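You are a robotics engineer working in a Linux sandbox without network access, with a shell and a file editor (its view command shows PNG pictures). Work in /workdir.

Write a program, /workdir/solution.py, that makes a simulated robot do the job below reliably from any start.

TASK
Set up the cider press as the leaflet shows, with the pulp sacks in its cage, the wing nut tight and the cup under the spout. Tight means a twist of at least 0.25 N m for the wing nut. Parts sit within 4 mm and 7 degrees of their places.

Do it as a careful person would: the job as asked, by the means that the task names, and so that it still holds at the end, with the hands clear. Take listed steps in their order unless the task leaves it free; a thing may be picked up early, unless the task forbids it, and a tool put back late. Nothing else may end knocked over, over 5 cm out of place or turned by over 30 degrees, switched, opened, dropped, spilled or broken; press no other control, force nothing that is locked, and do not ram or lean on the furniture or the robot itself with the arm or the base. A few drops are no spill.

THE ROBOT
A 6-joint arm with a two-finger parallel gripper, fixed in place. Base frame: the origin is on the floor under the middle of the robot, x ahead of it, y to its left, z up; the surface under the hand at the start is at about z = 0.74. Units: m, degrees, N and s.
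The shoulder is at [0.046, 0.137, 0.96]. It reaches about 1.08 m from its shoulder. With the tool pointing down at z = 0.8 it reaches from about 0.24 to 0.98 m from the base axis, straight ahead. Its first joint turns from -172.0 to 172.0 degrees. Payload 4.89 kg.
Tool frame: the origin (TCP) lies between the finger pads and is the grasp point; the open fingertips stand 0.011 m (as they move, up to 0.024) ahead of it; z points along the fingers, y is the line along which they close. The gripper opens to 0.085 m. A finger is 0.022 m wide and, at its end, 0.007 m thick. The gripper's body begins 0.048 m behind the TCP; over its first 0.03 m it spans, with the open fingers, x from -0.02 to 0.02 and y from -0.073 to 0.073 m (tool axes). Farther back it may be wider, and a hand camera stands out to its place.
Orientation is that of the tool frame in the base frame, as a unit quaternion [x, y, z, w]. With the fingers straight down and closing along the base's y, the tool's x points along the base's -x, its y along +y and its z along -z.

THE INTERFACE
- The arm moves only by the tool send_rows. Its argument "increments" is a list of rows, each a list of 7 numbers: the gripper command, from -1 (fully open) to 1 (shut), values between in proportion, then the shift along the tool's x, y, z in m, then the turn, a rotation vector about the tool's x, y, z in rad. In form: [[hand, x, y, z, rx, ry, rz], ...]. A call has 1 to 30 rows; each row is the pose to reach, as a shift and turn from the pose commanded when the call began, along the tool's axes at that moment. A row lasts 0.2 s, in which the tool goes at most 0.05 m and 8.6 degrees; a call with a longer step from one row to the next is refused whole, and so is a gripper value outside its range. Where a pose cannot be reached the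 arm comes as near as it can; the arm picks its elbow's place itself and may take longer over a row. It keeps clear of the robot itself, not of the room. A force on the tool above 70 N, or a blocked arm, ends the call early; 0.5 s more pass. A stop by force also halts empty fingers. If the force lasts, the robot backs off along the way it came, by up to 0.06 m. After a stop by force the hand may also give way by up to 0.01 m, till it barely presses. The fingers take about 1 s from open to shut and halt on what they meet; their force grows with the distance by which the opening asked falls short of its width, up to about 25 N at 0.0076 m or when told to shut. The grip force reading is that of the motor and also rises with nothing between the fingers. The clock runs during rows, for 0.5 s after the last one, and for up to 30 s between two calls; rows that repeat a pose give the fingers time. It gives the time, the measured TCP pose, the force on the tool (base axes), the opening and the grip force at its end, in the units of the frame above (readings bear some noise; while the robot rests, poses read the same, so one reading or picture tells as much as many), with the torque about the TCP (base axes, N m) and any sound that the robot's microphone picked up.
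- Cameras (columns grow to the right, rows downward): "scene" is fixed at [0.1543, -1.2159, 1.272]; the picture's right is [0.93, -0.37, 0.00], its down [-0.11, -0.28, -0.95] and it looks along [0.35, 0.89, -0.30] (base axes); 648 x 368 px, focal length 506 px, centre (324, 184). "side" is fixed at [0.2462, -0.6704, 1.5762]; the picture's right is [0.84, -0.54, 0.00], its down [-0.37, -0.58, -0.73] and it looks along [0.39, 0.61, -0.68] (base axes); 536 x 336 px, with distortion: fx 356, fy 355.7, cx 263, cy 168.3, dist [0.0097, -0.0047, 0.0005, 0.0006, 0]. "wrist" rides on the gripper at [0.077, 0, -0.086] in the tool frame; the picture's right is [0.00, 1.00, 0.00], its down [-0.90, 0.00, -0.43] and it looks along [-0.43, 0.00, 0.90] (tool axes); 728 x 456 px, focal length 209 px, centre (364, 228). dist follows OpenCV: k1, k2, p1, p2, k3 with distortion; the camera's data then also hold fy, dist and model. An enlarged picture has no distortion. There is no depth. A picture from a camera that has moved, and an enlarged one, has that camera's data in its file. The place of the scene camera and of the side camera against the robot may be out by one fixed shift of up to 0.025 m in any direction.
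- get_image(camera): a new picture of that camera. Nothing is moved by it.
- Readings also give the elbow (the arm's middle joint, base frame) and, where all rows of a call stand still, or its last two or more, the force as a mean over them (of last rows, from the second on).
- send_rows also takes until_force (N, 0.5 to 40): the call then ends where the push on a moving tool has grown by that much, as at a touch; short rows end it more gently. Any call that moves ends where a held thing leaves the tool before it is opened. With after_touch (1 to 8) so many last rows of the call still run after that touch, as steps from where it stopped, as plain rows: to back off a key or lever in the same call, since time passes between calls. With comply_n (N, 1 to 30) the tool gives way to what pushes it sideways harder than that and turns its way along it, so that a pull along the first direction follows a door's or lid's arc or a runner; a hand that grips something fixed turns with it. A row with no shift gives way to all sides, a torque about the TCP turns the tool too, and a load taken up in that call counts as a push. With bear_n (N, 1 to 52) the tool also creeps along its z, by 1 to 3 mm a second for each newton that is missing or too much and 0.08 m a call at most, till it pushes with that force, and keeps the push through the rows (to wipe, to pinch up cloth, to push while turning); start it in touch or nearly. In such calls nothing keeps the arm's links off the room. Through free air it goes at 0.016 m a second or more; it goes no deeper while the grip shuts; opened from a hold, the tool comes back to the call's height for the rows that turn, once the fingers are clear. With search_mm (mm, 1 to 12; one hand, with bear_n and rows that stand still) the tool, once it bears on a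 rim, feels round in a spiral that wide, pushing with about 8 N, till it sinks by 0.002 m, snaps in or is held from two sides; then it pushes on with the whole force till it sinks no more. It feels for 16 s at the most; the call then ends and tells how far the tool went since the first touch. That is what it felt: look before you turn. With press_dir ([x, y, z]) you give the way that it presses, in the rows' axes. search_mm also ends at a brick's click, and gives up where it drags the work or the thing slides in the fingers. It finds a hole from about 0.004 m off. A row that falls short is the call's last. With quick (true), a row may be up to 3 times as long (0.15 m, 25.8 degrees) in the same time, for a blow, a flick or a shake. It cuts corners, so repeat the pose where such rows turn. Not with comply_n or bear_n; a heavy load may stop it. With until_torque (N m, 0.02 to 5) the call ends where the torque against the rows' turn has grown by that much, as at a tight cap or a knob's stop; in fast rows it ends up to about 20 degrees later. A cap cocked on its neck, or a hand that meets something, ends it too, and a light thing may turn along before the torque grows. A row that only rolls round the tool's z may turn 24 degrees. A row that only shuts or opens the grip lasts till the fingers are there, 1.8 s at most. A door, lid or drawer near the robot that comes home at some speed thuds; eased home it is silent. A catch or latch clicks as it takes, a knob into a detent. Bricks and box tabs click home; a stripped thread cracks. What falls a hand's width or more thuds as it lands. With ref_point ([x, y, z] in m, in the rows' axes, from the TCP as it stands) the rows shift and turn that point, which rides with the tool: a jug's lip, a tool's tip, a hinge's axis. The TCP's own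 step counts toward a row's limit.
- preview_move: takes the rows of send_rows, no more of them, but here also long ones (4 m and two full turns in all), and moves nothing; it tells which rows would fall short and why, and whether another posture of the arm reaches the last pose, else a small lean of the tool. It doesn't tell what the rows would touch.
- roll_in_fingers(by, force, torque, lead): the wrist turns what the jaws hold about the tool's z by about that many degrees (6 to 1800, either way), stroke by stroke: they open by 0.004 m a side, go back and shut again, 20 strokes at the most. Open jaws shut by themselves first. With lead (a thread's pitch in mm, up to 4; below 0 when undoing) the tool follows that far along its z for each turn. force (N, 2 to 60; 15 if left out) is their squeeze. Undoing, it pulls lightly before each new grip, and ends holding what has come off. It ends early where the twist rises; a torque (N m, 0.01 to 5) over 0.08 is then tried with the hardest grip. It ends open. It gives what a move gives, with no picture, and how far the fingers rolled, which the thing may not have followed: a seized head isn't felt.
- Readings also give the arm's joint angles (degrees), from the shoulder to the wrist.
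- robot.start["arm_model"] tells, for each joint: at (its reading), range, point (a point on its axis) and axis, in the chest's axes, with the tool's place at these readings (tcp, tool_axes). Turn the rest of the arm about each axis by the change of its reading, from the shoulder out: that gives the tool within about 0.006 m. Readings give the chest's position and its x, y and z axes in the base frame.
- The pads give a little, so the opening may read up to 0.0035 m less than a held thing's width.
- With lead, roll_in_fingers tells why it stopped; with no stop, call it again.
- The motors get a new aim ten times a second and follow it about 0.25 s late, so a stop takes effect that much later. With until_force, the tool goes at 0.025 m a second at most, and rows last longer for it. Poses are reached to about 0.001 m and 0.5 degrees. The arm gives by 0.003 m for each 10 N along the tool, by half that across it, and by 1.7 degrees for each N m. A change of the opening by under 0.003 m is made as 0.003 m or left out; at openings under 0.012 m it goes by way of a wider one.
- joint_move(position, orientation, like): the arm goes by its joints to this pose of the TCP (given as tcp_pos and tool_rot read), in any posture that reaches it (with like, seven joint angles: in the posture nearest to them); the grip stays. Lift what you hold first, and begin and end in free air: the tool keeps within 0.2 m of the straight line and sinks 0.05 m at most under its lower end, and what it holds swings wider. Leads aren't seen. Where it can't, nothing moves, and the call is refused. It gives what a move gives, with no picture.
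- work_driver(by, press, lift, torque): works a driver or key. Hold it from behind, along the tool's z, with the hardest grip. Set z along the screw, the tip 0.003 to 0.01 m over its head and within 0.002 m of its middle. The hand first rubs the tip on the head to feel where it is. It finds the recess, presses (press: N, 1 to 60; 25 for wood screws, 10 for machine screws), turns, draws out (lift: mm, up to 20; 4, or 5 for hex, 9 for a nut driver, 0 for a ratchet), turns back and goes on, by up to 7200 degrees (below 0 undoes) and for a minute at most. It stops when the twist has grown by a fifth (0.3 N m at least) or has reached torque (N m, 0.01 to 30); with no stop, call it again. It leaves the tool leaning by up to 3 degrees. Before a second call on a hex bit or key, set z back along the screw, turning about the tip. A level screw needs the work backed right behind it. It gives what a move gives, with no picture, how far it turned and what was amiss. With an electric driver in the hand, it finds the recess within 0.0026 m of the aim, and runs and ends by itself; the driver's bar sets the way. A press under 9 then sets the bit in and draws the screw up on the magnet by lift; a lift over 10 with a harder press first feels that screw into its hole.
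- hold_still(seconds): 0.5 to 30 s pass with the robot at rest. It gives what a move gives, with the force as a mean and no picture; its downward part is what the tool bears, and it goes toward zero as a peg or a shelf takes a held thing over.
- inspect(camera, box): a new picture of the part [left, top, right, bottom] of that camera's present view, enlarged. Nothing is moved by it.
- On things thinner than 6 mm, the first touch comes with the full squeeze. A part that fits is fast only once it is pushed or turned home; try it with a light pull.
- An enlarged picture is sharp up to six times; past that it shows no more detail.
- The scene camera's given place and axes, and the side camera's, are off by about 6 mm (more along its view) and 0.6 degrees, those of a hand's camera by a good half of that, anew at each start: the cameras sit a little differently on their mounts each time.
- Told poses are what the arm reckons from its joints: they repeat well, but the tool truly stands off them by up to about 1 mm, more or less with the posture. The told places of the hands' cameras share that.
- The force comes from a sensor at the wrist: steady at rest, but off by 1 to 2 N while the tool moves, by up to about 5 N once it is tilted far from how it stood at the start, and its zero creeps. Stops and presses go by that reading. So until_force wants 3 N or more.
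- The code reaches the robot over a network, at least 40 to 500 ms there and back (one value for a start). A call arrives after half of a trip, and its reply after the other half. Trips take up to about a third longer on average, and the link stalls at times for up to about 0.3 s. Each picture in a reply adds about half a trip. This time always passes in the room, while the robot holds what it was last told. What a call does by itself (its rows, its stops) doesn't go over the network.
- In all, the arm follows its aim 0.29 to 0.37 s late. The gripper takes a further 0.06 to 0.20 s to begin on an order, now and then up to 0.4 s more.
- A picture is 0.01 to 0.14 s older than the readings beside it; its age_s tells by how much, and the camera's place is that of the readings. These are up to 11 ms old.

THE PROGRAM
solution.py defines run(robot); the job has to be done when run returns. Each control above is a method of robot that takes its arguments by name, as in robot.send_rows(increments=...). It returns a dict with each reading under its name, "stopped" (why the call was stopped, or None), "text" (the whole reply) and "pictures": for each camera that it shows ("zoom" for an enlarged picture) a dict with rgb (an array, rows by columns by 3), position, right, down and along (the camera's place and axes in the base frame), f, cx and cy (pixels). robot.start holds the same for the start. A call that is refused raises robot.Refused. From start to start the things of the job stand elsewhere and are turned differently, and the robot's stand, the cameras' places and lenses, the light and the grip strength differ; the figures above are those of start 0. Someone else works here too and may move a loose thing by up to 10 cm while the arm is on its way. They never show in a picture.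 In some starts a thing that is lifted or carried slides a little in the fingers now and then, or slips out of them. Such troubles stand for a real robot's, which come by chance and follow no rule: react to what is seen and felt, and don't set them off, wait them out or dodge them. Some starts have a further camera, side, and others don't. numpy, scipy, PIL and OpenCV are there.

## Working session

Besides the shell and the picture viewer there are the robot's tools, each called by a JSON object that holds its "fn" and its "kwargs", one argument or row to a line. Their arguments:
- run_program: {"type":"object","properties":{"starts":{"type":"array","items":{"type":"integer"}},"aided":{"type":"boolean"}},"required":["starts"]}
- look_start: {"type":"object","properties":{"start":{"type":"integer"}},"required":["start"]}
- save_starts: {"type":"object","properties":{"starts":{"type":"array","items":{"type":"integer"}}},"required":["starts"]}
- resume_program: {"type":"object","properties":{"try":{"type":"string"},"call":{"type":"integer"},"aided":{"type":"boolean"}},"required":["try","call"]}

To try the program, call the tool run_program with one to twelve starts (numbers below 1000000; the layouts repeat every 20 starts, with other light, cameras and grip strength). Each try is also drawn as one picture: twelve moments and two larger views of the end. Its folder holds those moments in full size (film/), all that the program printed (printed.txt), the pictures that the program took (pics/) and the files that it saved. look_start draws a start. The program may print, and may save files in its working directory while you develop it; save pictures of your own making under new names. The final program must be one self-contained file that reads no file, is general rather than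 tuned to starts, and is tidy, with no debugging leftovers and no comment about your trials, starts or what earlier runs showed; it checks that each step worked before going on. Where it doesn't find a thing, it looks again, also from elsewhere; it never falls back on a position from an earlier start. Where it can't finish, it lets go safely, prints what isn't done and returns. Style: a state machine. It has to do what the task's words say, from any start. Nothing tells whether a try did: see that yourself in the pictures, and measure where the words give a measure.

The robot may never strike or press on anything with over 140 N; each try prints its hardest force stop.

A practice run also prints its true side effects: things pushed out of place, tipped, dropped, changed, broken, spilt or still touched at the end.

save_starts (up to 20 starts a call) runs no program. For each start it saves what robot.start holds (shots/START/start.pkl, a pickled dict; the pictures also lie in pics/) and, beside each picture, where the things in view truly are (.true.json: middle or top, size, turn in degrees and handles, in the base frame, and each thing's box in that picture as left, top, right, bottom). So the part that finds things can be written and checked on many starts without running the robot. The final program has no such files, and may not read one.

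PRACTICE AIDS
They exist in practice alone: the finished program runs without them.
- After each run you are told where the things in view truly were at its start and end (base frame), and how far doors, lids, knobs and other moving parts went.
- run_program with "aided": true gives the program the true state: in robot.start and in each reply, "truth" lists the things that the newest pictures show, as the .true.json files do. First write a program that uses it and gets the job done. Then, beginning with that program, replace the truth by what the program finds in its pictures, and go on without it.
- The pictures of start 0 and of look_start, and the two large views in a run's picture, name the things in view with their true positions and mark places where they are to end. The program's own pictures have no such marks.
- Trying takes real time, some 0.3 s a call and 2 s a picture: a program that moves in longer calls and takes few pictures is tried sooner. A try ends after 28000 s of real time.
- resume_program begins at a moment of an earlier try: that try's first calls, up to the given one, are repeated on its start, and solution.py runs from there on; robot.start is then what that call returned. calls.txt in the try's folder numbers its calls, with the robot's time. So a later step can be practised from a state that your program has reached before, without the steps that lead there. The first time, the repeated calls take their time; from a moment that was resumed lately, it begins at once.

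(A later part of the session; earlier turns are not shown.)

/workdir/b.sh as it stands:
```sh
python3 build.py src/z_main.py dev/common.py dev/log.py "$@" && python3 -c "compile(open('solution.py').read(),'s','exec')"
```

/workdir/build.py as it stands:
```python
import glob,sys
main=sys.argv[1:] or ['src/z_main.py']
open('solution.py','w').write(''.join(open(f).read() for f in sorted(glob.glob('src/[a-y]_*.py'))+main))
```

```bash
cd /workdir && cat src/f_world.py src/g_find.py src/c_hand.py src/c_models.py
```

```text
# ---------------------------------------------------------------------------------------------------------------
# What stands where
# ---------------------------------------------------------------------------------------------------------------

BULKY = ('table', 'mat', 'leaflet', 'cloth')
MAT_TOP, CAGE_TOP, SPINDLE_TIP = 12 * MM, 190 * MM, 247 * MM


class Thing:
    def __init__(self, kind, place):
        self.kind, self.shape, self.place = kind, SHAPES[kind], place
        self.step, self.tries, self.corrections = None, 0, 0

    @property
    def middle(self):
        return apply(self.place, self.shape.middle)

    @property
    def corners(self):
        return apply(self.place, self.shape.corners)

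    def overlaps(self, shape, place):
        """Whether a body would lie partly inside this thing."""
        if np.linalg.norm(self.middle - apply(place, shape.middle)) > self.shape.radius + shape.radius:
            return False
        return np.mean(self.shape.distance(apply(inverse(self.place) @ place, shape.skin[::5])) < 0.5 * MM) > 0.15


class World:
    """The stand, the fixtures round it and the parts, each with its latest known pose."""

    def __init__(self, stand):
        self.stand = Thing('stand', stand)
        self.table = stand[2, 3]
        self.things = [self.stand, Thing('table', stand)]

    def of_kind(self, *kinds):
        return [thing for thing in self.things if thing.kind in kinds]

    def loose(self, *kinds):
        """The parts of these kinds, or of any, that have no seat yet."""
        return [thing for thing in self.of_kind(*kinds or PINCHES) if thing.step is None]

    def move_stand(self, place):
        change = place @ inverse(self.stand.place)
        for thing in self.things:
            if thing is self.stand or thing.step:
                thing.place = change @ thing.place

    def free_spots(self, part):
        """Level places on the table or a mat with room round them, the roomiest first."""
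        radius = np.hypot(*(part.shape.corners - part.shape.middle)[:, :2].T).max() + 8 * MM
        others = np.vstack([apply(thing.place, thing.shape.cloud) for thing in self.things
                            if thing is not part and thing.kind not in ('table', 'mat')])
        spots = []
        for x, y in itertools.product(np.arange(-0.3, 0.1, 0.02), np.arange(-0.4, 0.42, 0.02)):
            spot = apply(self.stand.place, (x, y, 0))
            outside = min((mat.shape.distance(apply(inverse(mat.place), [spot]) * (1, 1, 0) + (0, 0, MAT_TOP / 2))[0]
                           for mat in self.of_kind('mat')), default=1)
            inside = any(np.all(abs(apply(inverse(mat.place), spot)[:2]) < mat.shape.bounds[1, :2] - radius)
                         for mat in self.of_kind('mat'))
            room = np.hypot(*(others - spot)[:, :2].T).min() - radius
            if (inside or outside > radius) and room > 15 * MM and spot[0] > 0.42:
                spots.append((room, spot + inside * MAT_TOP * Z))
        chosen = []
        for _, spot in sorted(spots, key=lambda pair: -pair[0]):
            if all(np.linalg.norm(spot - other) > 0.12 for other in chosen):
                chosen.append(spot)
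        return chosen

    def bodies(self, *ignored):
        """What may hide a part from the camera."""
        return [(thing.shape, thing.place) for thing in self.things if thing not in ignored and thing.kind not in BULKY]

    def clearance(self, shape, place, ignored=(), far=20 * MM):
        """The distance from a body to the nearest thing, up to a limit."""
        nearest, back, middle = far, inverse(place), apply(place, shape.middle)
        for thing in self.things:
            if thing in ignored or np.linalg.norm(thing.middle - middle) > thing.shape.radius + shape.radius + nearest:
                continue
            if thing.kind in BULKY:
                distances = thing.shape.distance(apply(inverse(thing.place) @ place, shape.vertices))
            else:
                points = apply(back @ thing.place, thing.shape.cloud)
                near = np.all((points > shape.bounds[0] - nearest) & (points < shape.bounds[1] + nearest), axis=1)
                distances = shape.distance(points[near]) if near.any() else [nearest]
            nearest = min(nearest, np.min(distances))
        return nearest

    def overhung(self, shape, place, ignored=(), margin=0.5 * MM):
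        """Whether a body would meet something on its way straight up."""
        back, middle = inverse(place), apply(place, shape.middle)
        floor = apply(place, shape.corners)[:, 2].min()
        for thing in self.things:
            if thing not in ignored and thing.kind not in BULKY:
                points = apply(thing.place, thing.shape.cloud)
                points = points[(points[:, 2] > floor) & (np.hypot(*(points - middle)[:, :2].T) < shape.radius)]
                if len(points) and shape.hides(apply(back, points), apply(back, middle - 100 * Z), margin).any():
                    return True
        return False

    def arm_clearance(self, centres):
        return min(thing.shape.distance(apply(inverse(thing.place), centres)).min() for thing in self.things
                   if thing.kind in BULKY or np.linalg.norm(centres - thing.middle, axis=1).min()
                   < thing.shape.radius + 0.08) - 55 * MM


# ---------------------------------------------------------------------------------------------------------------
# Searching the table
# ---------------------------------------------------------------------------------------------------------------

CELL, TILE, DIRECTIONS = 3 * MM, 40, 8

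# Each paint's brightness, redness and yellowness, on the scale of View.blurred, and how far they may stray.
PAINTS = {'wood': ((5.1, 0.31, 0.43), (0.5, 0.14, 0.12)), 'sack': ((5.25, 0.21, 0.43), (0.5, 0.14, 0.13)),
          'brown': ((4.45, 0.42, 0.38), (0.5, 0.16, 0.16)), 'red': ((4.1, 1.05, 0.15), (0.6, 0.4, 0.15)),
          'brass': ((4.8, 0.32, 0.66), (0.6, 0.16, 0.18)), 'steel': ((5.05, 0.1, 0.1), (0.6, 0.12, 0.12)),
          'cream': ((5.2, 0.13, 0.15), (0.5, 0.12, 0.12)), 'black': ((3.9, 0.15, 0.12), (0.55, 0.2, 0.2))}


def likeness(colours, paint):
    red, green, blue = np.moveaxis(colours, -1, 0)
    usual, stray = PAINTS[paint]
    return np.exp(-0.5 * np.sum(((np.stack([green, red - green, green - blue], -1) - usual) / stray) ** 2, -1))


def paint_match(views, shape, place, others=()):
    """How well the pictures show a model's paints where they should, from 0 to 1."""
    colours, paints = [np.zeros((0, 3))], [shape.paints[:0]]
    for view in views:
        eye = apply(inverse(place), view.camera[:3, 3])
        index = np.flatnonzero(np.sum(unit(eye - shape.skin) * shape.skin_normals, 1) > 0.35)
        index = index[::1 + len(index) // 500]
        index = index[~shape.hides(shape.skin[index], eye)]
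        index = index[view.unhidden(apply(place, shape.skin[index]), others)]
        if len(index):
            colours.append(view.sample(view.project(apply(place, shape.skin[index]))[0][None], 1)[0])
            paints.append(shape.paints[index])
    colours, paints = np.vstack(colours), np.concatenate(paints)
    shares = [likeness(colours[paints == paint], paint).mean() for paint in PAINTS if np.sum(paints == paint) > 3]
    return np.prod(shares) ** (1 / len(shares)) if shares else 0.0


# How light the sackcloth is on a sack's flat side and on its round side, row by row from the top.
STAINS = ('537764775388 843322779763 522153332231 631443221226 255527425956 298788356523',
          '834454696445 625873466553 124851346464 233434124435 572025312536 598559943665')


def right_way_up(views, place):
    """A sack has the same shape either way up. Of its two poses, this is the one in which its stains match."""
    y, z = np.meshgrid(np.arange(-44, 45, 8), np.arange(55, 14, -8))
    outward = np.stack([np.cos(y / 42.5), np.sin(y / 42.5), 0 * y], -1)
    sides = (np.stack([15.7 + 0 * y, y, z], -1), -X), (59.5 * outward + np.stack([1.2 + 0 * y, 0 * y, z], -1), outward)

    def match(guess):
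        total = 0.0
        for view, ((points, normals), rows) in itertools.product(views, zip(sides, STAINS)):
            pixels, depths = view.project(apply(guess, points * MM))
            facing = np.sum(unit(apply(inverse(guess), view.camera[:3, 3]) - points * MM) * normals, -1) > 0.4
            shades = view.sample(pixels, 2.5 * MM * view.focal / depths.mean())[..., 2]
            stains = np.array([list(row) for row in rows.split()], float) - 4.5
            total += np.sum(facing * (shades - shades.mean(0)) * stains)
        return total

    return max(place, place @ shift(z=70 * MM) @ turn(X, 180), key=match)


def edge_maps(view, scale):
    """For each direction, how near each pixel lies to a clear edge that faces that way, beyond mere chance."""
    image = view.blurred(0.6 * MM / scale)
    dx, dy = (cv2.Sobel(image, cv2.CV_32F, *order) / 4 for order in ((1, 0), (0, 1)))
    xx, yy, xy = (dx * dx).sum(2), (dy * dy).sum(2), (dx * dy).sum(2)
    facing, slope = 0.5 * np.arctan2(2 * xy, xx - yy), np.hypot(xx - yy, 2 * xy) ** 0.5
    rows, columns = np.indices(slope.shape, np.float32)
    ahead, behind = (cv2.remap(slope, columns + side * np.cos(facing), rows + side * np.sin(facing), cv2.INTER_LINEAR)
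                     for side in (1, -1))
    strength = (slope >= ahead) * (slope > behind) * slope ** 2 / (slope ** 2 + 0.08 ** 2)
    brush = cv2.getStructuringElement(cv2.MORPH_ELLIPSE, (2 * round(2.5 * MM / scale) + 1,) * 2)
    maps = []
    for direction in np.arange(DIRECTIONS) * np.pi / DIRECTIONS:
        near = cv2.dilate(strength * np.cos(facing - np.float32(direction)) ** 12, brush)
        maps.append(cv2.GaussianBlur(near, (0, 0), 1.5 * MM / scale) - 0.6 * cv2.blur(near, (round(0.03 / scale),) * 2))
    return (120 * np.array(maps)).astype(np.int8)


@functools.cache
def rough_outline(kind, direction):
    index = SHAPES[kind].outline(SHAPES[kind].middle + 0.4 * unit(direction))
    return index[np.linspace(0, len(index) - 1, 64).astype(int)]


class Sweep:
    """Tries a model at every cell of a patch of the table, against the edges in several pictures."""

    def __init__(self, views, corners, floor, radius=0.115, height=0.205):
        self.views, self.low, self.high = views, np.r_[corners.min(0)[:2], floor], corners.max(0)
        self.border, levels = round(radius / CELL), round(height / CELL) + 1
        self.tiles = np.ceil(np.ptp(corners, axis=0)[:2] / CELL / TILE).astype(int)
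        x, y = (np.arange(-self.border, count * TILE + self.border) for count in self.tiles)
        cells = np.stack(np.meshgrid(x, y, 0, indexing='ij'), -1)[:, :, 0] * CELL + self.low
        self.windows = []
        for view in views:
            maps = edge_maps(view, view.project(corners.mean(0))[1] / view.focal)
            volume = np.zeros((DIRECTIONS, levels, len(x), len(y)), np.int8)
            for level in range(levels):
                pixels = view.project(cells + level * CELL * Z)[0].round().astype(int)
                inside = view.contains(pixels)
                volume[:, level, inside] = maps[:, pixels[inside][:, 1], pixels[inside][:, 0]]
            self.windows.append(sliding_window_view(volume, (TILE, TILE), axis=(2, 3)))

    def covers(self, point):
        return np.all((point[:2] > self.low[:2]) & (point[:2] < self.high[:2]))

    def scores(self, kind, place):
        """The match at each cell, for a pose that has the model's middle over the origin and the floor at z = 0."""
        shape, total = SHAPES[kind], np.zeros((self.tiles[0], TILE, self.tiles[1], TILE), np.int16)
        tiles = np.array(list(np.ndindex(*self.tiles)))
        centres = self.low + np.c_[tiles + 0.5, np.zeros(len(tiles))] * TILE * CELL
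        for view, windows in zip(self.views, self.windows):
            sights = unit(view.camera[:3, 3] - centres - apply(place, shape.middle)) @ place[:3, :3]
            index = np.array([rough_outline(kind, tuple(sight)) for sight in np.round(5 * sights)])
            points, tangents = apply(place, shape.points[index]), shape.tangents[index] @ place[:3, :3].T
            along = view.project(centres[:, None] + points + MM * tangents)[0] - view.project(centres[:, None] + points)[0]
            facing = np.round(np.arctan2(along[..., 0], -along[..., 1]) * DIRECTIONS / np.pi).astype(int) % DIRECTIONS
            for (i, j), directions, (x, y, z) in zip(tiles, facing, np.round(points / CELL).astype(int).swapaxes(1, 2)):
                total[i, :, j] += windows[directions, z, x + self.border + i * TILE, y + self.border + j * TILE].sum(
                    0, dtype=np.int16)
        return total.reshape(self.tiles * TILE)

    def guesses(self, kind, places, taken, count):
        """The best poses among those given, at cells that are apart and not within one of the things taken."""
        scores = np.array([self.scores(kind, place) for place in places])
        best, which = scores.max(0), scores.argmax(0)
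        peaks = np.argwhere(best == maximum_filter(best, 7))
        found = []
        for i, j in peaks[np.argsort(-best[tuple(peaks.T)])][:8 * count]:
            place = shift(*self.low + (i * CELL, j * CELL, 0)) @ places[which[i, j]]
            if len(found) < count and not any(thing.overlaps(SHAPES[kind], place) for thing in taken):
                found.append(place)
        return found


def resting(kind, attitude, height=0.0):
    """The pose in which a part, turned so, has its middle over the origin and its lowest point at a height."""
    shape = SHAPES[kind]
    return shift(*-apply(attitude, shape.middle)[:2], height - apply(attitude, shape.corners)[:, 2].min()) @ attitude


def resting_poses(kind):
    """The poses in which a part may lie on the table or a mat: as usual, tilted over a mat's edge, or fallen."""
    yaws = [turn(Z, yaw) for yaw in range(0, 360, 5)]
    distinct = yaws[:len(yaws) // SYMMETRY[kind]]
    tilts = [turn(yaw[:3, 0], 10) for yaw in yaws[::12]]
    groups = [[resting(kind, yaw, height) for yaw in distinct for height in (0, MAT_TOP)],
              [resting(kind, tilt @ yaw) for yaw in distinct[::2] for tilt in tilts]]
    return groups + [[resting(kind, yaw @ attitude, height) for yaw in yaws[::2] for height in (0, MAT_TOP)]
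                     for attitude in FALLEN.get(kind, ())]


class Backdrop:
    """Stands in for a known body, and rules out what is seen in front of it as well as behind."""

    def __init__(self, shape):
        self.shape, self.middle, self.radius = shape, shape.middle, shape.radius

    def hides(self, points, eye, grow):
        return self.shape.hides(eye + 3 * (points - eye), eye, grow + 2 * MM)


def recognition(views, kind, place, others, least_paint=0.0, **options):
    """Fits a model. Gives its pose and a score from its edges and its paint, which glare may spoil."""
    place, support = fit(views, SHAPES[kind], place, others, **options)
    return place, support * max(paint_match(views, SHAPES[kind], place, others), least_paint) ** 0.5


def best_match(kind, sweeps, world):
    """The best match for a part where nothing else is known to lie: its score and its pose."""
    shape, taken = SHAPES[kind], [thing for thing in world.things if thing.kind not in ('table', 'mat', 'cloth')]
    others = [(Backdrop(body), place) for body, place in world.bodies()]

    def tried(sweep, guess):
        place, score = recognition(sweep.views, kind, guess, others, most=150, in_sight=0.6)
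        height = apply(place, shape.corners)[:, 2].min() - sweep.low[2]
        plausible = (-6 * MM < height < MAT_TOP + 6 * MM and angle_between(place[2, :3], guess[2, :3]) < 22
                     and not any(thing.overlaps(shape, place) for thing in taken))
        return score * plausible, place, sweep

    matches = [tried(sweep, guess) for sweep, places in itertools.product(sweeps, resting_poses(kind))
               for guess in sweep.guesses(kind, places, taken, 4)]
    if 'half' in kind:
        matches += [tried(sweep, place @ turn(Z, slats * 20)) for slats in (-2, -1, 1, 2)
                    for _, place, sweep in sorted(matches, key=lambda match: -match[0])[:3]]
    return max(matches, key=lambda match: match[0], default=(0, None))[:2]


def spot_stand(views, corners, table):
    """The stand's rough pose on a patch of the table, or None."""
    sweep = Sweep(views, corners, table, radius=0.17, height=0.25)
    guesses = sweep.guesses('stand', [resting('stand', turn(Z, yaw)) for yaw in range(0, 360, 5)], [], 4)
    place, support = max((fit(views, SHAPES['stand'], guess, reaches=(12, 6, 3),
                              prior=stiffness((20, 20, 0.1), (0.05, 0.05, 10))) for guess in guesses),
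                         key=lambda match: match[1])
    return place if support > 0.2 else None


# The kinds of parts, the most distinct first, and in how many turns about its own axis each looks the same.
SYMMETRY = {'disc': 12, 'plate': 72, 'high half': 1, 'low half': 1, 'plank': 1, 'sack': 1, 'nut': 2, 'cup': 72,
            'block': 2, 'housed pin': 72, 'sleeve': 72, 'pin': 72, 'peg': 72}
FALLEN = {'sack': [turn(Y, -90), turn(Y, 90)], 'sleeve': [turn(Y, 90)], 'pin': [turn(Y, 88)], 'cup': [turn(Y, 86)]}


HANDS = {}


def fingertip_reach(opening):
    """How far the fingertips stand ahead of the TCP: the fingers swing forward as they close."""
    return (np.sqrt(57.5 ** 2 - (opening / MM / 2 - 5.7) ** 2) - 33.2) * MM


def hand_shape(opening, with_camera=True):
    """The gripper in the tool frame."""
    gap = round(max(opening, 0) / MM)
    key = gap, with_camera
    if key not in HANDS:
        y, tip = gap / 2, fingertip_reach(gap * MM) / MM
        swing = 1 - gap / 85
        elbow_y, elbow_z = 73 - 10 * swing ** 2, -92 + 26 * swing
        camera = [[x, side, z] for x, z in ((98, -107), (87, -85), (66, -96), (77, -117)) for side in (-12, 12)]
        pieces = [np.vstack([box((-18, 18), (-22, 22), (-49,)), box((-18, 18), (-42, 42), (-80, -104))]),
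                  lathe((38, -103), (38, -200), count=12), box((-57, -33), (-13, 13), (-83, -120))]
        if with_camera:
            pieces += [np.array(camera), np.vstack([box((70,), (-6, 6), (-105, -114)), box((36,), (-6, 6), (-119, -128))])]
        for side in (1, -1):
            finger = [box((-11, 11), (y, y + 7), (tip, tip - 37.5)),
                      box((-8, 8), (y + 7, y + 13), (tip - 6, tip - 38)),
                      np.vstack([box((-14, 14), (y + 2, y + 14), (tip - 38,)),
                                 box((-14, 14), (y + 2, y + 30), (tip - 45, tip - 52))]),
                      np.vstack([box((-19.5, 19.5), (y + 2, y + 13), (tip - 45,)), box((-19.5, 19.5), (6, 20), (-80,))]),
                      np.vstack([box((-11, 11), (y + 19, y + 30), (tip - 50,)),
                                 box((-11, 11), (elbow_y - 14, elbow_y), (elbow_z + 3, elbow_z - 6))])]
            pieces += [piece * (1, side, 1) for piece in finger]
        HANDS[key] = Shape([(piece, None) for piece in pieces], pitch=4)
    return HANDS[key]


def band(radius, z, start=0, end=360, count=25):
    """A mark that runs round an upright wall."""
    line = arc(radius, z, start, end, count)
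    return [(line[i:i + 2], unit((line[i] + line[i + 1]) * (1, 1, 0))) for i in range(count - 1)]


def bore(radius, top, bottom=0, centre=(0, 0)):
    return [(arc(radius, top, centre=centre), Z), (arc(radius, bottom, centre=centre), -Z)]


def stand_shape():
    """Origin on the table under the spindle, x away from the spout."""
    pieces = [(box((-162.5, 97.5), (-99.7, 99.7), (0, 15.3)), 'wood'),
              (lathe((87.7, 86), (87.7, 91.7), count=48), 'red'),
              (lathe((5.8, 91.7), (5.8, 242.5), (4, 247)), 'steel'),
              (rod((-86, 0, 89), (-114, 0, 84), 4.5), None), (rod((-112, 0, 86), (-114, 0, 72), 4.5), None)]
    for start in np.arange(0, 360, 22.5):
        wall = [arc(87.7, z, start, start + 22.5, 4) for z in (91.7, 109.8)]
        pieces.append((np.vstack(wall + [arc(84.6, z, start, start + 22.5, 2) for z in (91.7, 109.8)]), None))
    for angle in (0, 120, -120):
        pieces.append((apply(turn(Z, angle), rod((80, 0, 15), (62, 0, 86), 7)), None))
    marks = [(arc(87.7, 109.8, count=49), Z), (arc(84.1, 109.8, count=49), Z),
             (arc(28.5, 15.4, count=37, centre=(-129.4, 0)), Z), (arc(4, 91.8, count=13, centre=(-79.1, 0)), Z)]
    return Shape(pieces, marks, cut=lambda p: (abs(p[:, 2] - 91.7) < 0.1) & (np.hypot(p[:, 0], p[:, 1]) > 84))


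def wheel_shape(radius, thickness, hub, height, paint, grooves=0):
    marks = bore(6.7, height) + [(arc(hub + 0.1, thickness + 0.1), Z)]
    for index in range(grooves):
        marks.append((apply(turn(Z, 360 * index / grooves), [(19, 0, thickness), (61, 0, thickness)]), Z))
    return Shape([(lathe((radius, 0), (radius, thickness), count=48), paint),
                  (lathe((hub, thickness), (hub, height)), paint)], marks, cut=within(6.7))


def within(radius):
    return lambda points: np.hypot(points[:, 0], points[:, 1]) < radius


def cage_shape(eye_top):
    """Origin on the cage's axis; the slats stand on the +x side."""
    slat = box((66, 73.6), (-8, 8), (0, 100))
    pieces = [(apply(turn(Z, angle), slat), 'brown') for angle in range(-80, 81, 20)]
    marks = [mark for z in (25, 37, 78.7, 90.3) for mark in band(75.5, z, -82, 82, 41)]
    for y in (-86.8, 86.8):
        pieces.append((lathe((7.7, eye_top - 10.3), (7.7, eye_top), centre=(0, y), count=20), 'red'))
        marks += bore(3.8, eye_top, eye_top - 10.3, centre=(0, y))
    return Shape(pieces, marks, cut=lambda p: np.hypot(p[:, 0], abs(p[:, 1]) - 86.8) < 3.8, pitch=3)


def sack_shape():
    section = np.vstack([arc(59.5, 0, -73, 73, 13, centre=(1.2, 0)), [(15.7, 49, 0), (15.7, -49, 0)]])
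    core = np.array([37, 0, 0])
    layers = [(0.865, 0), (0.99, 11), (1, 35), (0.99, 59), (0.865, 70)]
    return Shape([(np.vstack([(section - core) * scale + core + (0, 0, z) for scale, z in layers]), 'sack')])


def plank_shape():
    marks = [(arc(13.1, 14.2, -86, 86, 13), Z), (arc(13.1, 0, -86, 86, 13), -Z)]
    return Shape([(np.vstack([arc(63.4, z, -88.7, 88.7) for z in (0, 14.2)]), 'wood'),
                  (box((28.6, 55.8), (-6.8, 6.8), (14.2, 30)), 'wood')], marks, cut=within(13.1))


def nut_shape():
    wing = [(x, y, z) for x in (-2.9, 2.9) for y, z in ((14, 4.7), (40.6, 13.6), (40.6, 28), (38, 31.5), (25.5, 31.5),
                                                        (14, 21.6))]
    return Shape([(lathe((15.8, 0), (15.8, 22)), 'brass'), (np.array(wing), 'brass'),
                  (np.array(wing) * (1, -1, 1), 'brass')], bore(6.5, 22), cut=within(6.5))


PIN = [(lathe((2.9, 0), (2.9, 68.5), count=16), 'steel'), (lathe((6.7, 68.5), (6.7, 91.4), count=20), 'black')]
HOLDER = [(lathe((9.9, -1), (9.9, 35)), 'steel')]
SHAPES = {
    'stand': stand_shape(),
    'disc': wheel_shape(64.4, 7.8, 13.8, 23.8, 'wood', grooves=12),
    'sleeve': Shape([(lathe((10.9, 0), (10.9, 84)), 'steel')], bore(6.6, 84), cut=within(6.6), pitch=2),
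    'low half': cage_shape(36),
    'high half': cage_shape(90),
    'pin': Shape(PIN, pitch=1.5),
    'housed pin': Shape(PIN + HOLDER, bore(4.3, 35)[:1], pitch=1.5),
    'sack': sack_shape(),
    'plank': plank_shape(),
    'block': Shape([(box((-44.7, 44.7), (-12.8, 12.8), (0, 25.8)), 'wood')]),
    'plate': wheel_shape(41.8, 6.7, 15.6, 21.8, 'red'),
    'nut': nut_shape(),
    'cup': Shape([(lathe((22.1, 0), (25.4, 47.5)), 'cream')],
                 [(arc(22.1, 47.5), Z)] + band(25, 38) + band(25.4, 44), cut=lambda p: within(22)(p) & (p[:, 2] > 1)),
    'holder': Shape(HOLDER, cut=within(4.3), pitch=2),
    'peg': Shape([(lathe((5.5, 0), (5.5, 22)), 'steel')], pitch=1.5),
    'mat': Shape([(box((-160, 160), (-160, 160), (0, 11)), 'mat')], pitch=5),
    'table': Shape([(box((-900, 900), (-900, 900), (-50, 0)), None)], pitch=200),
    'leaflet': Shape([(np.vstack([box((175, 450), (-210, 280), (0,)), box((335, 450), (-210, 280), (300,))]), None)],
                     pitch=50),
    'cloth': Shape([(np.vstack([box((165, 400), (-280, 30), (0,)), box((205, 400), (-280, 30), (90,))]), None)],
                   pitch=50),
}
```

```bash
cd /workdir && cat dev/common.py dev/log.py dev/exp1.py mkresume.py show.sh; sh b.sh; ls dev
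```

```text
# ---- development only ----
import time, json, pickle, traceback
np.set_printoptions(precision=1, suppress=True, linewidth=200)
LOG = open('log.txt', 'w')
def log(*a):
    LOG.write(' '.join(map(str,a))+'\n'); LOG.flush()
TNAMES={'apple pulp sack':'sack','cage pin':'pin','cider cup':'cup','cider press stand':'stand','drain disc':'disc','half moon plank':'plank','high eyed cage half':'high half','low eyed cage half':'low half','pressing block':'block','spindle sleeve':'sleeve','thrust plate':'plate','wing nut':'nut'}
class Proxy:
    def __init__(self, robot):
        self._r=robot; self.start=robot.start; self.Refused=robot.Refused; self.n=0; self.truth=list(robot.start.get('truth') or []); self.last=[]; self.t=0
    def __getattr__(self, name):
        f=getattr(self._r,name)
        def call(**k):
            self.n+=1
            r=f(**k)
            if r.get('truth'): self.last=r['truth']
            if name=='preview_move' and 'every row is in reach' not in r['text']: log(f">  preview#{self.n} of {len(k['increments'])}:",r['text'][:400].replace('\n',' | '))
            if 'tcp_pos' in r:
                self.t=r['t']
                o={a:b for a,b in k.items() if a!='increments'}
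                extra=' '.join(l for l in r['text'].split('\n') if not any(l.startswith(p) for p in ('t:','tcp_pos','tool_rot','force','wrist_torque','finger_gap','gripper_force','joint','elbow','chest','truth')))
                log(f"  #{self.n} t{r['t']:.0f} {name[:4]}{len(k.get('increments',[]))} {o or ''} p{np.array(r['tcp_pos'])/MM} F{np.array(r['force'])} T{np.round(r['wrist_torque'],2).tolist()} gap{r['finger_gap']/MM:.1f} g{r['gripper_force']:.0f} {r['stopped'] or ''} {extra[:300]}")
            return r
        return call
def truth_guesses(x):
    n=TNAMES[x['name']]; s=SHAPES[n]; t=x['tilt']; out=[]
    if n=='sack' and t>45:
        Rs=[turn(Z,yaw)@b for b in (turn(Y,-90),turn(Y,90)) for yaw in range(0,180,15)]
    else:
        Rs=[turn(turn(Z,a)[:3,0],t if t>=3 else 0)@turn(Z,x['yaw']+90) for a in ([0] if t<3 else range(0,360,30))]
    return n,[shift(*(np.array(x['centre'])-apply(R,s.middle)))@R for R in Rs]
def overlay(view,items):
    im=view.rgb[:,:,::-1].copy()
    for shape,place,col in items:
        i=shape.outline(apply(inverse(place),view.camera[:3,3]))
        px,_=view.project(apply(place,shape.points[i]))
        for p in px:
            if view.contains(p): cv2.circle(im,tuple((p+.5).astype(int).tolist()),1,col,-1)
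    return im
def rel(a,b):
    """b relative to a, printed"""
    d=inverse(a)@b
    return f"{d[:3,3]/MM} {np.degrees(rotation_vector(d))}"

import io, base64, zlib
RESUME=None
class _P(pickle.Pickler):
    def persistent_id(self,o):
        if isinstance(o,type) and globals().get(o.__name__) is o and o.__module__==Thing.__module__: return ('class',o.__name__)
        if isinstance(o,Shape): return ('shape',[k for k,v in SHAPES.items() if v is o][0])
        if isinstance(o,Proxy): return ('robot',)
        if isinstance(o,View): return ('view',)
def save_state(job,name):
    d=dict(job.__dict__); d['views']=[]
    d={k:v for k,v in d.items() if not callable(v)}
    st=job.robot.start; w=st['pictures']['wrist']
    _P(open(f'state_{job.robot.n:04d}_{name}.pkl','wb')).dump((name,job.robot.n,d,{'pictures':{'wrist':dict(f=w['f'],cx=w['cx'],cy=w['cy'],rgb=np.zeros(w['rgb'].shape[:2]+(0,)))},'truth':job.robot.truth}))
def load_state(cls,robot):
    class U(pickle.Unpickler):
        def persistent_load(self,p):
            return globals()[p[1]] if p[0]=='class' else SHAPES[p[1]] if p[0]=='shape' else robot if p[0]=='robot' else None
    blob=RESUME[min(RESUME,key=lambda k:abs(k[0]-robot.start['t'])+100*np.linalg.norm(np.subtract(k[1:],np.array(robot.start['tcp_pos']))))]
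    name,n,d,start=U(io.BytesIO(zlib.decompress(base64.b64decode(blob)))).load(); robot.t=robot.start['t']
    [setattr(t,"corrections",getattr(t,"corrections",0)) for t in d["world"].things]
    robot.start=start; robot.truth=start['truth']; robot.n=n
    job=cls.__new__(cls); job.__dict__.update(d)
    return job,getattr(job,name)
def nearest_truth(robot,kind,middle):
    tr=[x for x in robot.last if TNAMES.get(x['name'])==kind]
    return min(tr,key=lambda x:np.linalg.norm(x['centre']-middle)) if tr else None
def vs_truth(robot,thing):
    x=nearest_truth(robot,thing.kind,thing.middle)
    return f"| truth d{(thing.middle-x['centre'])/MM} yaw {wrapped(yaw_of(thing.place)-x['yaw']-90,360/SYMMETRY[thing.kind]):.0f} tilt {tilt_of(thing.place):.0f}/{x['tilt']}" if x else ''
_recognition=recognition
LAST=[]
def recognition(views,kind,place,others,**o):
    r=_recognition(views,kind,place,others,**o); LAST.append((views,kind,r)); del LAST[:-2]
    return r
def snap(name,views,kind,place):
    cv2.imwrite(name,np.hstack([overlay(v,[(SHAPES[kind],place,(0,255,0))]) for v in views]))
class Dev(Job):
    STOP=None
    def confirm(self,thing,views,*a,**o):
        before=thing.place; ok=super().confirm(thing,views,*a,**o); place,sc=LAST[-1][2]
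        log(f'>  fit#{self.robot.n} {thing.kind} x{len(views)} {sc:.2f} {"" if ok else "NO "}moved {(apply(place,thing.shape.middle)-apply(before,thing.shape.middle))/MM} {gap_between(before,place)[1]:.0f}deg',vs_truth(self.robot,thing))
        snap(f'fit_{self.robot.n:04d}_{len(views)}.jpg',views,thing.kind,place)
        return ok
    def renew(self,sweeps):
        old=list(self.world.things); super().renew(sweeps)
        self.robot.last=self.robot.last+self.robot.truth
        log('>  found',' '.join(f"{t.kind}{np.round(t.middle/MM).astype(int).tolist()}/{tilt_of(t.place):.0f}" for t in self.world.things if t not in old))
        for i,s in enumerate(sweeps): cv2.imwrite(f'scan_{self.robot.n:04d}_{i}.jpg',np.hstack([overlay(v,[(t.shape,t.place,(0,255,0)) for t in self.world.things if t.kind not in BULKY]) for v in s.views]))
    def holds(self):
        before=self.grasp.tool; r=super().holds(); m=self.part.shape.middle; view=LAST[0][0][0]; txt=''
        for g,sc in r:
            txt+=f" {sc:.2f} {(apply(inverse(g.tool),m)-apply(inverse(before),m))/MM} {np.degrees(rotation_vector(inverse(g.tool)@before)).round()}"
        self.part.place=view.tool@inverse(before)
        log(f'>  hold#{self.robot.n}{txt} gap {self.arm.opening/MM:.1f} prior',vs_truth(self.robot,self.part))
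        cv2.imwrite(f'hold_{self.robot.n:04d}.jpg',overlay(view,[(self.part.shape,view.tool@inverse(g.tool),c) for (g,_),c in zip(r,((0,255,0),(255,0,255)))]))
        return r
    def settle(self,thing,step):
        before=thing.place; super().settle(thing,step)
        log(f'>  settle {thing.kind} {LAST[-1][2][1]:.2f} error {step.error(self.world,thing)[0]/MM} {step.error(self.world,thing)[1]:.0f}',vs_truth(self.robot,thing))
        x=nearest_truth(self.robot,thing.kind,thing.middle); st=nearest_truth(self.robot,'stand',thing.middle) or ([x for x in self.robot.truth if 'stand' in x['name']]+[None])[0]
        if x and st:
            S=shift(*st['centre'][:2],.74)@turn(Z,st['yaw']+90)@shift(.0325); seat=S@step.seat
            log(f">> {step.name}: miss {step.miss(self.world,thing):.2f} TRUE {(apply(inverse(S),x['centre'])/MM-apply(step.seat,thing.shape.middle)/MM).round(1)} yaw {0 if thing.kind in ROUND else wrapped(x['yaw']+90-yaw_of(seat),360/step.turns):.0f} tilt {x['tilt']} t{self.robot.t:.0f}")
    def stand_in_place(self):
        global fit
        f=fit; keep=[]
        fit=lambda *a,**k:(keep.append(f(*a,**k)),keep[-1])[1]
        try: ok=super().stand_in_place()
        finally: fit=f
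        log(f'>  stand {keep[0][1]:.2f}/{keep[1][1]:.2f} {rel(self.world.stand.place,keep[1][0])}')
        return ok
    def lower(self,tool):
        h=super().lower(tool); log(f'>  lower#{self.robot.n} {h/MM:.1f} F{self.arm.force}'); return h
    def survey(self):
        st=[x for x in self.robot.truth if 'stand' in x['name']]
        log('>  mount',rel(CAMERA_MOUNT,self.arm.mount),st and (apply(self.world.stand.place,(-.0325,0,0))-(*st[0]['centre'][:2],.74))/MM)
        return super().survey()
    def take(self):
        log(f'>  grasp lean {lean_of(self.part.place@self.grasp.tool):.0f}/{lean_of(self.goal@self.grasp.tool):.0f} at {self.grasp.tool[:3,3]/MM} {type(self.errand).__name__}')
        return super().take()
    def attempt(self,state):
        log(f'== {state.__name__} {self.step.name} #{self.robot.n} t{self.robot.t:.0f}')
        if state.__name__ not in ('next_step','plan','take','set_down','report','check','slide','release'): save_state(self,state.__name__)
        if self.STOP==(state.__name__,self.step.kind): return None
        return super().attempt(state)
    def run(self,state=None):
        state=state or self.find_stand
        while state: state=self.attempt(state)
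_print=print
def print(*a): log('>>!',*a); _print(*a)
def run(robot):
    job,state=load_state(Dev,Proxy(robot)) if RESUME else (Dev(Proxy(robot)),None)
    try: job.run(state)
    except Exception:
        log(traceback.format_exc()); print(job.step.name, traceback.format_exc()[-300:])

class Exp(Dev):
    cycles=0
    def next_step(self):
        self.step.troubles=0
        sacks=self.world.loose('sack'); self.part=min(sacks,key=lambda s:np.linalg.norm(s.middle-self.arm.tool[:3,3])); self.errand=self.step
        return self.locate
    def release(self):
        log('TRIAL release',self.cycles,'tilt',tilt_of(self.goal),'side',self.grasp.tool[0,2].round())
        self.tries=getattr(self,'tries',0)+1
        if self.tries>7: return None
        return super().release()
    def plan(self):
        if self.part.kind=='sack' and tilt_of(self.part.place)<45:
            log('TRIAL upright'); self.cycles+=1
            if self.cycles>=6: return None
            arm=self.arm; sack=self.part; arm.asked_opening=0; side=1 if self.cycles%3==2 else -1
            p=lambda x,z: sack.place@shift(.038+side*x,0,z+fingertip_reach(0))@turn(Z,flip)@TOOL_DOWN
            flip=90
            if self.planner.reach_cost(p(-.04,.06))==np.inf or abs(arm.kinematics.roll(p(-.04,.06)))>100: flip=-90
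            self.go(p(-.04,.12)); self.follow([p(-.04,.06)],until_force=5); self.feel(straight(arm.aim,p(.02,.06),.004)); self.follow([p(.02,.15)])
            arm.asked_opening=WIDEST
            return self.search
        return super().plan()
def run(robot):
    job,state=load_state(Exp,Proxy(robot))
    try: job.run(state)
    except Exception:
        log(traceback.format_exc()); print(traceback.format_exc()[-300:])
# mkresume.py RUN:NNN[:state] ... [dev/extra.py]
import sys,glob,base64,zlib,subprocess,re
blobs={}
for spec in [a for a in sys.argv[1:] if not a.endswith('.py')]:
    run,n,*want=spec.split(':')
    f=[x for x in sorted(glob.glob(f'runs/{run}/state_{int(n):04d}_*.pkl')) if not want or x.endswith(want[0]+'.pkl')][-1]
    rows=[m for m in (re.match(r'  #(\d+) t(\d+) .*? p\[([^]]*)\]',l) for l in open(f'runs/{run}/log.txt')) if m and int(m[1])<=int(n)]
    key=(float(rows[-1][2]),*[float(v)/1000 for v in rows[-1][3].split()]); print(f,key)
    blobs[key]=base64.b64encode(zlib.compress(open(f,'rb').read()))
open('/tmp/res.py','w').write(f"\nRESUME={blobs!r}\n")
subprocess.run(['python3','build.py','src/z_main.py','dev/common.py','dev/log.py']+[a for a in sys.argv[1:] if a.endswith('.py')]+['/tmp/res.py'])
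# show.sh RUN from to : compact call log
awk -v a=$2 -v b=$3 '{ if (match($0,/#[0-9]+/)) n=substr($0,RSTART+1,RLENGTH-1)+0; if (n>=a && n<=b) print }' runs/$1/log.txt | grep -v '^== \(next\|plan\)' | sed 's/mean force.*//; s/stopped in row \([0-9]*\): the \([a-z]*\).*/STOP \1 \2/' | sed "s/{'until_force': /{F/; s/{'until_torque': 0.12, 'until_force': 12}/{T}/; s/ T\[[^]]*\]//; s/   */ /g" | cut -c1-${4:-150}
aided.py
common.py
exp1.py
log.py
nut.py
sackdrag.py
sackdrop.py
settle.py
stop1.py
survey.py
```

{"fn": "run_program", "kwargs": {
  "starts": [60,63,79,66],
  "aided": true
}}

```text
start 60: the program ran to its end; ended at 119 s after 58 calls; force stops 0; side effects: cp drain is still touched; picture: runs/027_start60/film.png
truly, at the start (base frame, m): cider press stand middle [0.661, 0.045, 0.863], turned -91.0 degrees; drain disc middle [0.755, -0.161, 0.764], turned -90.0 degrees; spindle sleeve middle [0.707, 0.276, 0.794], turned 112.0 degrees; low eyed cage half middle [0.754, 0.404, 0.802], turned -87.0 degrees; high eyed cage half middle [0.637, 0.398, 0.802], turned -87.0 degrees; cage pin middle [0.794, 0.224, 0.798], turned -87.0 degrees; apple pulp sack middle [0.448, 0.426, 0.78], turned 3.0 degrees; half moon plank middle [0.613, -0.162, 0.767], turned -90.0 degrees; pressing block middle [0.534, -0.162, 0.765], turned 0.0 degrees; cage pin middle [0.744, 0.221, 0.798], turned -87.0 degrees; apple pulp sack middle [0.435, 0.212, 0.763], turned -65.0 degrees; half moon plank middle [0.613, -0.328, 0.767], turned -90.0 degrees; pressing block middle [0.486, -0.294, 0.76], turned -36.0 degrees; thrust plate middle [0.772, -0.427, 0.759], turned -54.0 degrees; cider cup middle [0.633, 0.236, 0.776], turned 19.0 degrees; wing nut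 middle [0.68, -0.381, 0.768], turned 91.0 degrees
truly, at the end (base frame, m): cider press stand middle [0.661, 0.045, 0.863], turned -91.0 degrees; drain disc middle [0.754, -0.161, 0.887], turned -90.0 degrees; spindle sleeve middle [0.707, 0.276, 0.794], turned 112.0 degrees; low eyed cage half middle [0.754, 0.404, 0.802], turned -87.0 degrees; high eyed cage half middle [0.637, 0.398, 0.802], turned -87.0 degrees; apple pulp sack middle [0.448, 0.426, 0.78], turned 3.0 degrees; half moon plank middle [0.613, -0.162, 0.767], turned -90.0 degrees; pressing block middle [0.534, -0.162, 0.765], turned 0.0 degrees; cage pin middle [0.744, 0.221, 0.798], turned -87.0 degrees; apple pulp sack middle [0.435, 0.212, 0.763], turned -65.0 degrees; half moon plank middle [0.613, -0.328, 0.767], turned -90.0 degrees; pressing block middle [0.486, -0.294, 0.76], turned -36.0 degrees; thrust plate middle [0.772, -0.427, 0.759], turned -54.0 degrees; cider cup middle [0.633, 0.236, 0.776], turned 19.0 degrees; wing nut middle [0.68, -0.381, 0.768], turned 91.0 degrees; blocking board middle [0.669, -0.246, 0.746], turned -90.0 degrees
drain disc its = (recognition([view], part.kind, expected, (), 0.2, reaches=reaches, prior=stiffness(shifts, turns, axes))
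            ~~~~~~~~~~~^^^^^^^^^^^^^^^^^^^^^^^^^^^^^^^^^^^^^^^^^^^^^^^^^^^^^^^^^^^^^^^^^^^^^^^^^^^^^^^^^^^^^^^^^^^^^
TypeError: recognition() takes 4 positional arguments but 5 were given

start 63: the program ran to its end; ended at 129 s after 58 calls; force stops 0; side effects: cp drain is still touched; picture: runs/027_start63/film.png
truly, at the start (base frame, m): cider press stand middle [0.6, 0.145, 0.863], turned -90.0 degrees; drain disc middle [0.705, -0.06, 0.764], turned -90.0 degrees; spindle sleeve middle [0.677, 0.451, 0.794], turned 23.0 degrees; low eyed cage half middle [0.762, 0.541, 0.8], turned 178.0 degrees; high eyed cage half middle [0.602, 0.49, 0.802], turned -90.0 degrees; cage pin middle [0.749, 0.308, 0.798], turned -90.0 degrees; apple pulp sack middle [0.47, 0.554, 0.787], turned 57.0 degrees; half moon plank middle [0.564, -0.062, 0.767], turned -90.0 degrees; pressing block middle [0.484, -0.062, 0.765], turned 0.0 degrees; cage pin middle [0.699, 0.308, 0.798], turned -90.0 degrees; apple pulp sack middle [0.476, 0.321, 0.787], turned -80.0 degrees; half moon plank middle [0.552, -0.27, 0.767], turned 69.0 degrees; pressing block middle [0.424, -0.134, 0.753], turned 18.0 degrees; thrust plate middle [0.73, -0.23, 0.763], turned -90.0 degrees; cider cup middle [0.575, 0.31, 0.776], turned -90.0 degrees; wing nut middle [0.638, -0.274, 0.768], turned -85.0 degrees
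truly, at the end (base frame, m): cider press stand middle [0.6, 0.145, 0.863], turned -90.0 degrees; drain disc middle [0.705, -0.06, 0.885], turned -90.0 degrees; spindle sleeve middle [0.677, 0.451, 0.794], turned 23.0 degrees; low eyed cage half middle [0.762, 0.541, 0.8], turned 178.0 degrees; high eyed cage half middle [0.602, 0.49, 0.802], turned -90.0 degrees; cage pin middle [0.749, 0.308, 0.798], turned -90.0 degrees; apple pulp sack middle [0.47, 0.554, 0.787], turned 57.0 degrees; half moon plank middle [0.564, -0.062, 0.767], turned -90.0 degrees; pressing block middle [0.484, -0.062, 0.765], turned 0.0 degrees; cage pin middle [0.699, 0.308, 0.798], turned -90.0 degrees; apple pulp sack middle [0.476, 0.321, 0.787], turned -80.0 degrees; half moon plank middle [0.552, -0.27, 0.767], turned 69.0 degrees; pressing block middle [0.424, -0.134, 0.753], turned 18.0 degrees; thrust plate middle [0.73, -0.23, 0.763], turned -90.0 degrees; cider cup middle [0.575, 0.31, 0.776], turned -90.0 degrees; wing nut middle [0.638, -0.274, 0.768], turned -85.0 degrees
drain disc its = (recognition([view], part.kind, expected, (), 0.2, reaches=reaches, prior=stiffness(shifts, turns, axes))
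            ~~~~~~~~~~~^^^^^^^^^^^^^^^^^^^^^^^^^^^^^^^^^^^^^^^^^^^^^^^^^^^^^^^^^^^^^^^^^^^^^^^^^^^^^^^^^^^^^^^^^^^^^
TypeError: recognition() takes 4 positional arguments but 5 were given

start 79: the program ran to its end; ended at 119 s after 58 calls; force stops 0; side effects: cp drain is still touched; picture: runs/027_start79/film.png
truly, at the start (base frame, m): cider press stand middle [0.627, 0.001, 0.863], turned -90.0 degrees; drain disc middle [0.705, -0.21, 0.764], turned -90.0 degrees; spindle sleeve middle [0.716, 0.198, 0.794], turned 156.0 degrees; low eyed cage half middle [0.721, 0.392, 0.802], turned 83.0 degrees; high eyed cage half middle [0.582, 0.354, 0.802], turned 88.0 degrees; cage pin middle [0.75, 0.158, 0.798], turned -90.0 degrees; apple pulp sack middle [0.421, 0.369, 0.782], turned 2.0 degrees; half moon plank middle [0.564, -0.212, 0.767], turned -90.0 degrees; pressing block middle [0.484, -0.212, 0.765], turned 0.0 degrees; cage pin middle [0.699, 0.158, 0.798], turned -90.0 degrees; apple pulp sack middle [0.396, 0.204, 0.763], turned -67.0 degrees; half moon plank middle [0.569, -0.357, 0.767], turned 81.0 degrees; pressing block middle [0.394, -0.33, 0.753], turned -33.0 degrees; thrust plate middle [0.73, -0.38, 0.763], turned -90.0 degrees; cider cup middle [0.575, 0.16, 0.776], turned -90.0 degrees; wing nut middle [0.64, -0.38, 0.768], turned -90.0 degrees
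truly, at the end (base frame, m): cider press stand middle [0.627, 0.001, 0.863], turned -90.0 degrees; drain disc middle [0.705, -0.21, 0.886], turned -90.0 degrees; spindle sleeve middle [0.716, 0.198, 0.794], turned 156.0 degrees; low eyed cage half middle [0.721, 0.392, 0.802], turned 83.0 degrees; high eyed cage half middle [0.582, 0.354, 0.802], turned 88.0 degrees; cage pin middle [0.75, 0.158, 0.798], turned -90.0 degrees; apple pulp sack middle [0.421, 0.369, 0.782], turned 2.0 degrees; half moon plank middle [0.564, -0.212, 0.767], turned -90.0 degrees; pressing block middle [0.484, -0.212, 0.765], turned 0.0 degrees; cage pin middle [0.699, 0.158, 0.798], turned -90.0 degrees; apple pulp sack middle [0.396, 0.204, 0.763], turned -67.0 degrees; half moon plank middle [0.569, -0.357, 0.767], turned 81.0 degrees; pressing block middle [0.394, -0.33, 0.753], turned -33.0 degrees; thrust plate middle [0.73, -0.38, 0.763], turned -90.0 degrees; cider cup middle [0.575, 0.16, 0.776], turned -90.0 degrees; wing nut middle [0.64, -0.38, 0.768], turned -90.0 degrees
drain disc its = (recognition([view], part.kind, expected, (), 0.2, reaches=reaches, prior=stiffness(shifts, turns, axes))
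            ~~~~~~~~~~~^^^^^^^^^^^^^^^^^^^^^^^^^^^^^^^^^^^^^^^^^^^^^^^^^^^^^^^^^^^^^^^^^^^^^^^^^^^^^^^^^^^^^^^^^^^^^
TypeError: recognition() takes 4 positional arguments but 5 were given

start 66: the program ran to its end; ended at 128 s after 58 calls; force stops 0; side effects: cp drain is still touched; picture: runs/027_start66/film.png
truly, at the start (base frame, m): cider press stand middle [0.62, 0.153, 0.863], turned -90.0 degrees; drain disc middle [0.705, -0.06, 0.764], turned -90.0 degrees; spindle sleeve middle [0.481, 0.392, 0.794], turned 177.0 degrees; low eyed cage half middle [0.719, 0.49, 0.802], turned -90.0 degrees; high eyed cage half middle [0.602, 0.49, 0.802], turned -90.0 degrees; cage pin middle [0.749, 0.308, 0.798], turned -90.0 degrees; apple pulp sack middle [0.405, 0.522, 0.775], turned -93.0 degrees; half moon plank middle [0.564, -0.062, 0.767], turned -90.0 degrees; pressing block middle [0.484, -0.062, 0.765], turned 0.0 degrees; cage pin middle [0.699, 0.308, 0.798], turned -90.0 degrees; apple pulp sack middle [0.473, 0.317, 0.787], turned -30.0 degrees; half moon plank middle [0.564, -0.228, 0.767], turned -90.0 degrees; pressing block middle [0.386, -0.179, 0.753], turned -100.0 degrees; thrust plate middle [0.738, -0.316, 0.761], turned -100.0 degrees; cider cup middle [0.586, 0.327, 0.776], turned 59.0 degrees; wing nut middle [0.64, -0.23, 0.768], turned -90.0 degrees
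truly, at the end (base frame, m): cider press stand middle [0.62, 0.153, 0.863], turned -90.0 degrees; drain disc middle [0.705, -0.06, 0.887], turned -90.0 degrees; spindle sleeve middle [0.481, 0.392, 0.794], turned 177.0 degrees; low eyed cage half middle [0.719, 0.49, 0.802], turned -90.0 degrees; high eyed cage half middle [0.602, 0.49, 0.802], turned -90.0 degrees; cage pin middle [0.749, 0.308, 0.798], turned -90.0 degrees; apple pulp sack middle [0.405, 0.522, 0.775], turned -93.0 degrees; half moon plank middle [0.564, -0.062, 0.767], turned -90.0 degrees; pressing block middle [0.484, -0.062, 0.765], turned 0.0 degrees; cage pin middle [0.699, 0.308, 0.798], turned -90.0 degrees; apple pulp sack middle [0.473, 0.317, 0.787], turned -30.0 degrees; half moon plank middle [0.564, -0.228, 0.767], turned -90.0 degrees; pressing block middle [0.386, -0.179, 0.753], turned -100.0 degrees; thrust plate middle [0.738, -0.316, 0.761], turned -100.0 degrees; cider cup middle [0.586, 0.327, 0.776], turned 59.0 degrees; wing nut middle [0.64, -0.23, 0.768], turned -90.0 degrees
drain disc its = (recognition([view], part.kind, expected, (), 0.2, reaches=reaches, prior=stiffness(shifts, turns, axes))
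            ~~~~~~~~~~~^^^^^^^^^^^^^^^^^^^^^^^^^^^^^^^^^^^^^^^^^^^^^^^^^^^^^^^^^^^^^^^^^^^^^^^^^^^^^^^^^^^^^^^^^^^^^
TypeError: recognition() takes 4 positional arguments but 5 were given
```

```bash
cd /workdir && sed -i 's/^def recognition(views,kind,place,others,\*\*o):/def recognition(views,kind,place,others,*a,**o):/; s/r=_recognition(views,kind,place,others,\*\*o)/r=_recognition(views,kind,place,others,*a,**o)/' dev/log.py && grep -n "_recognition" dev/log.py && sh b.sh
```

```text
7:_recognition=recognition
10:    r=_recognition(views,kind,place,others,*a,**o); LAST.append((views,kind,r)); del LAST[:-2]
```

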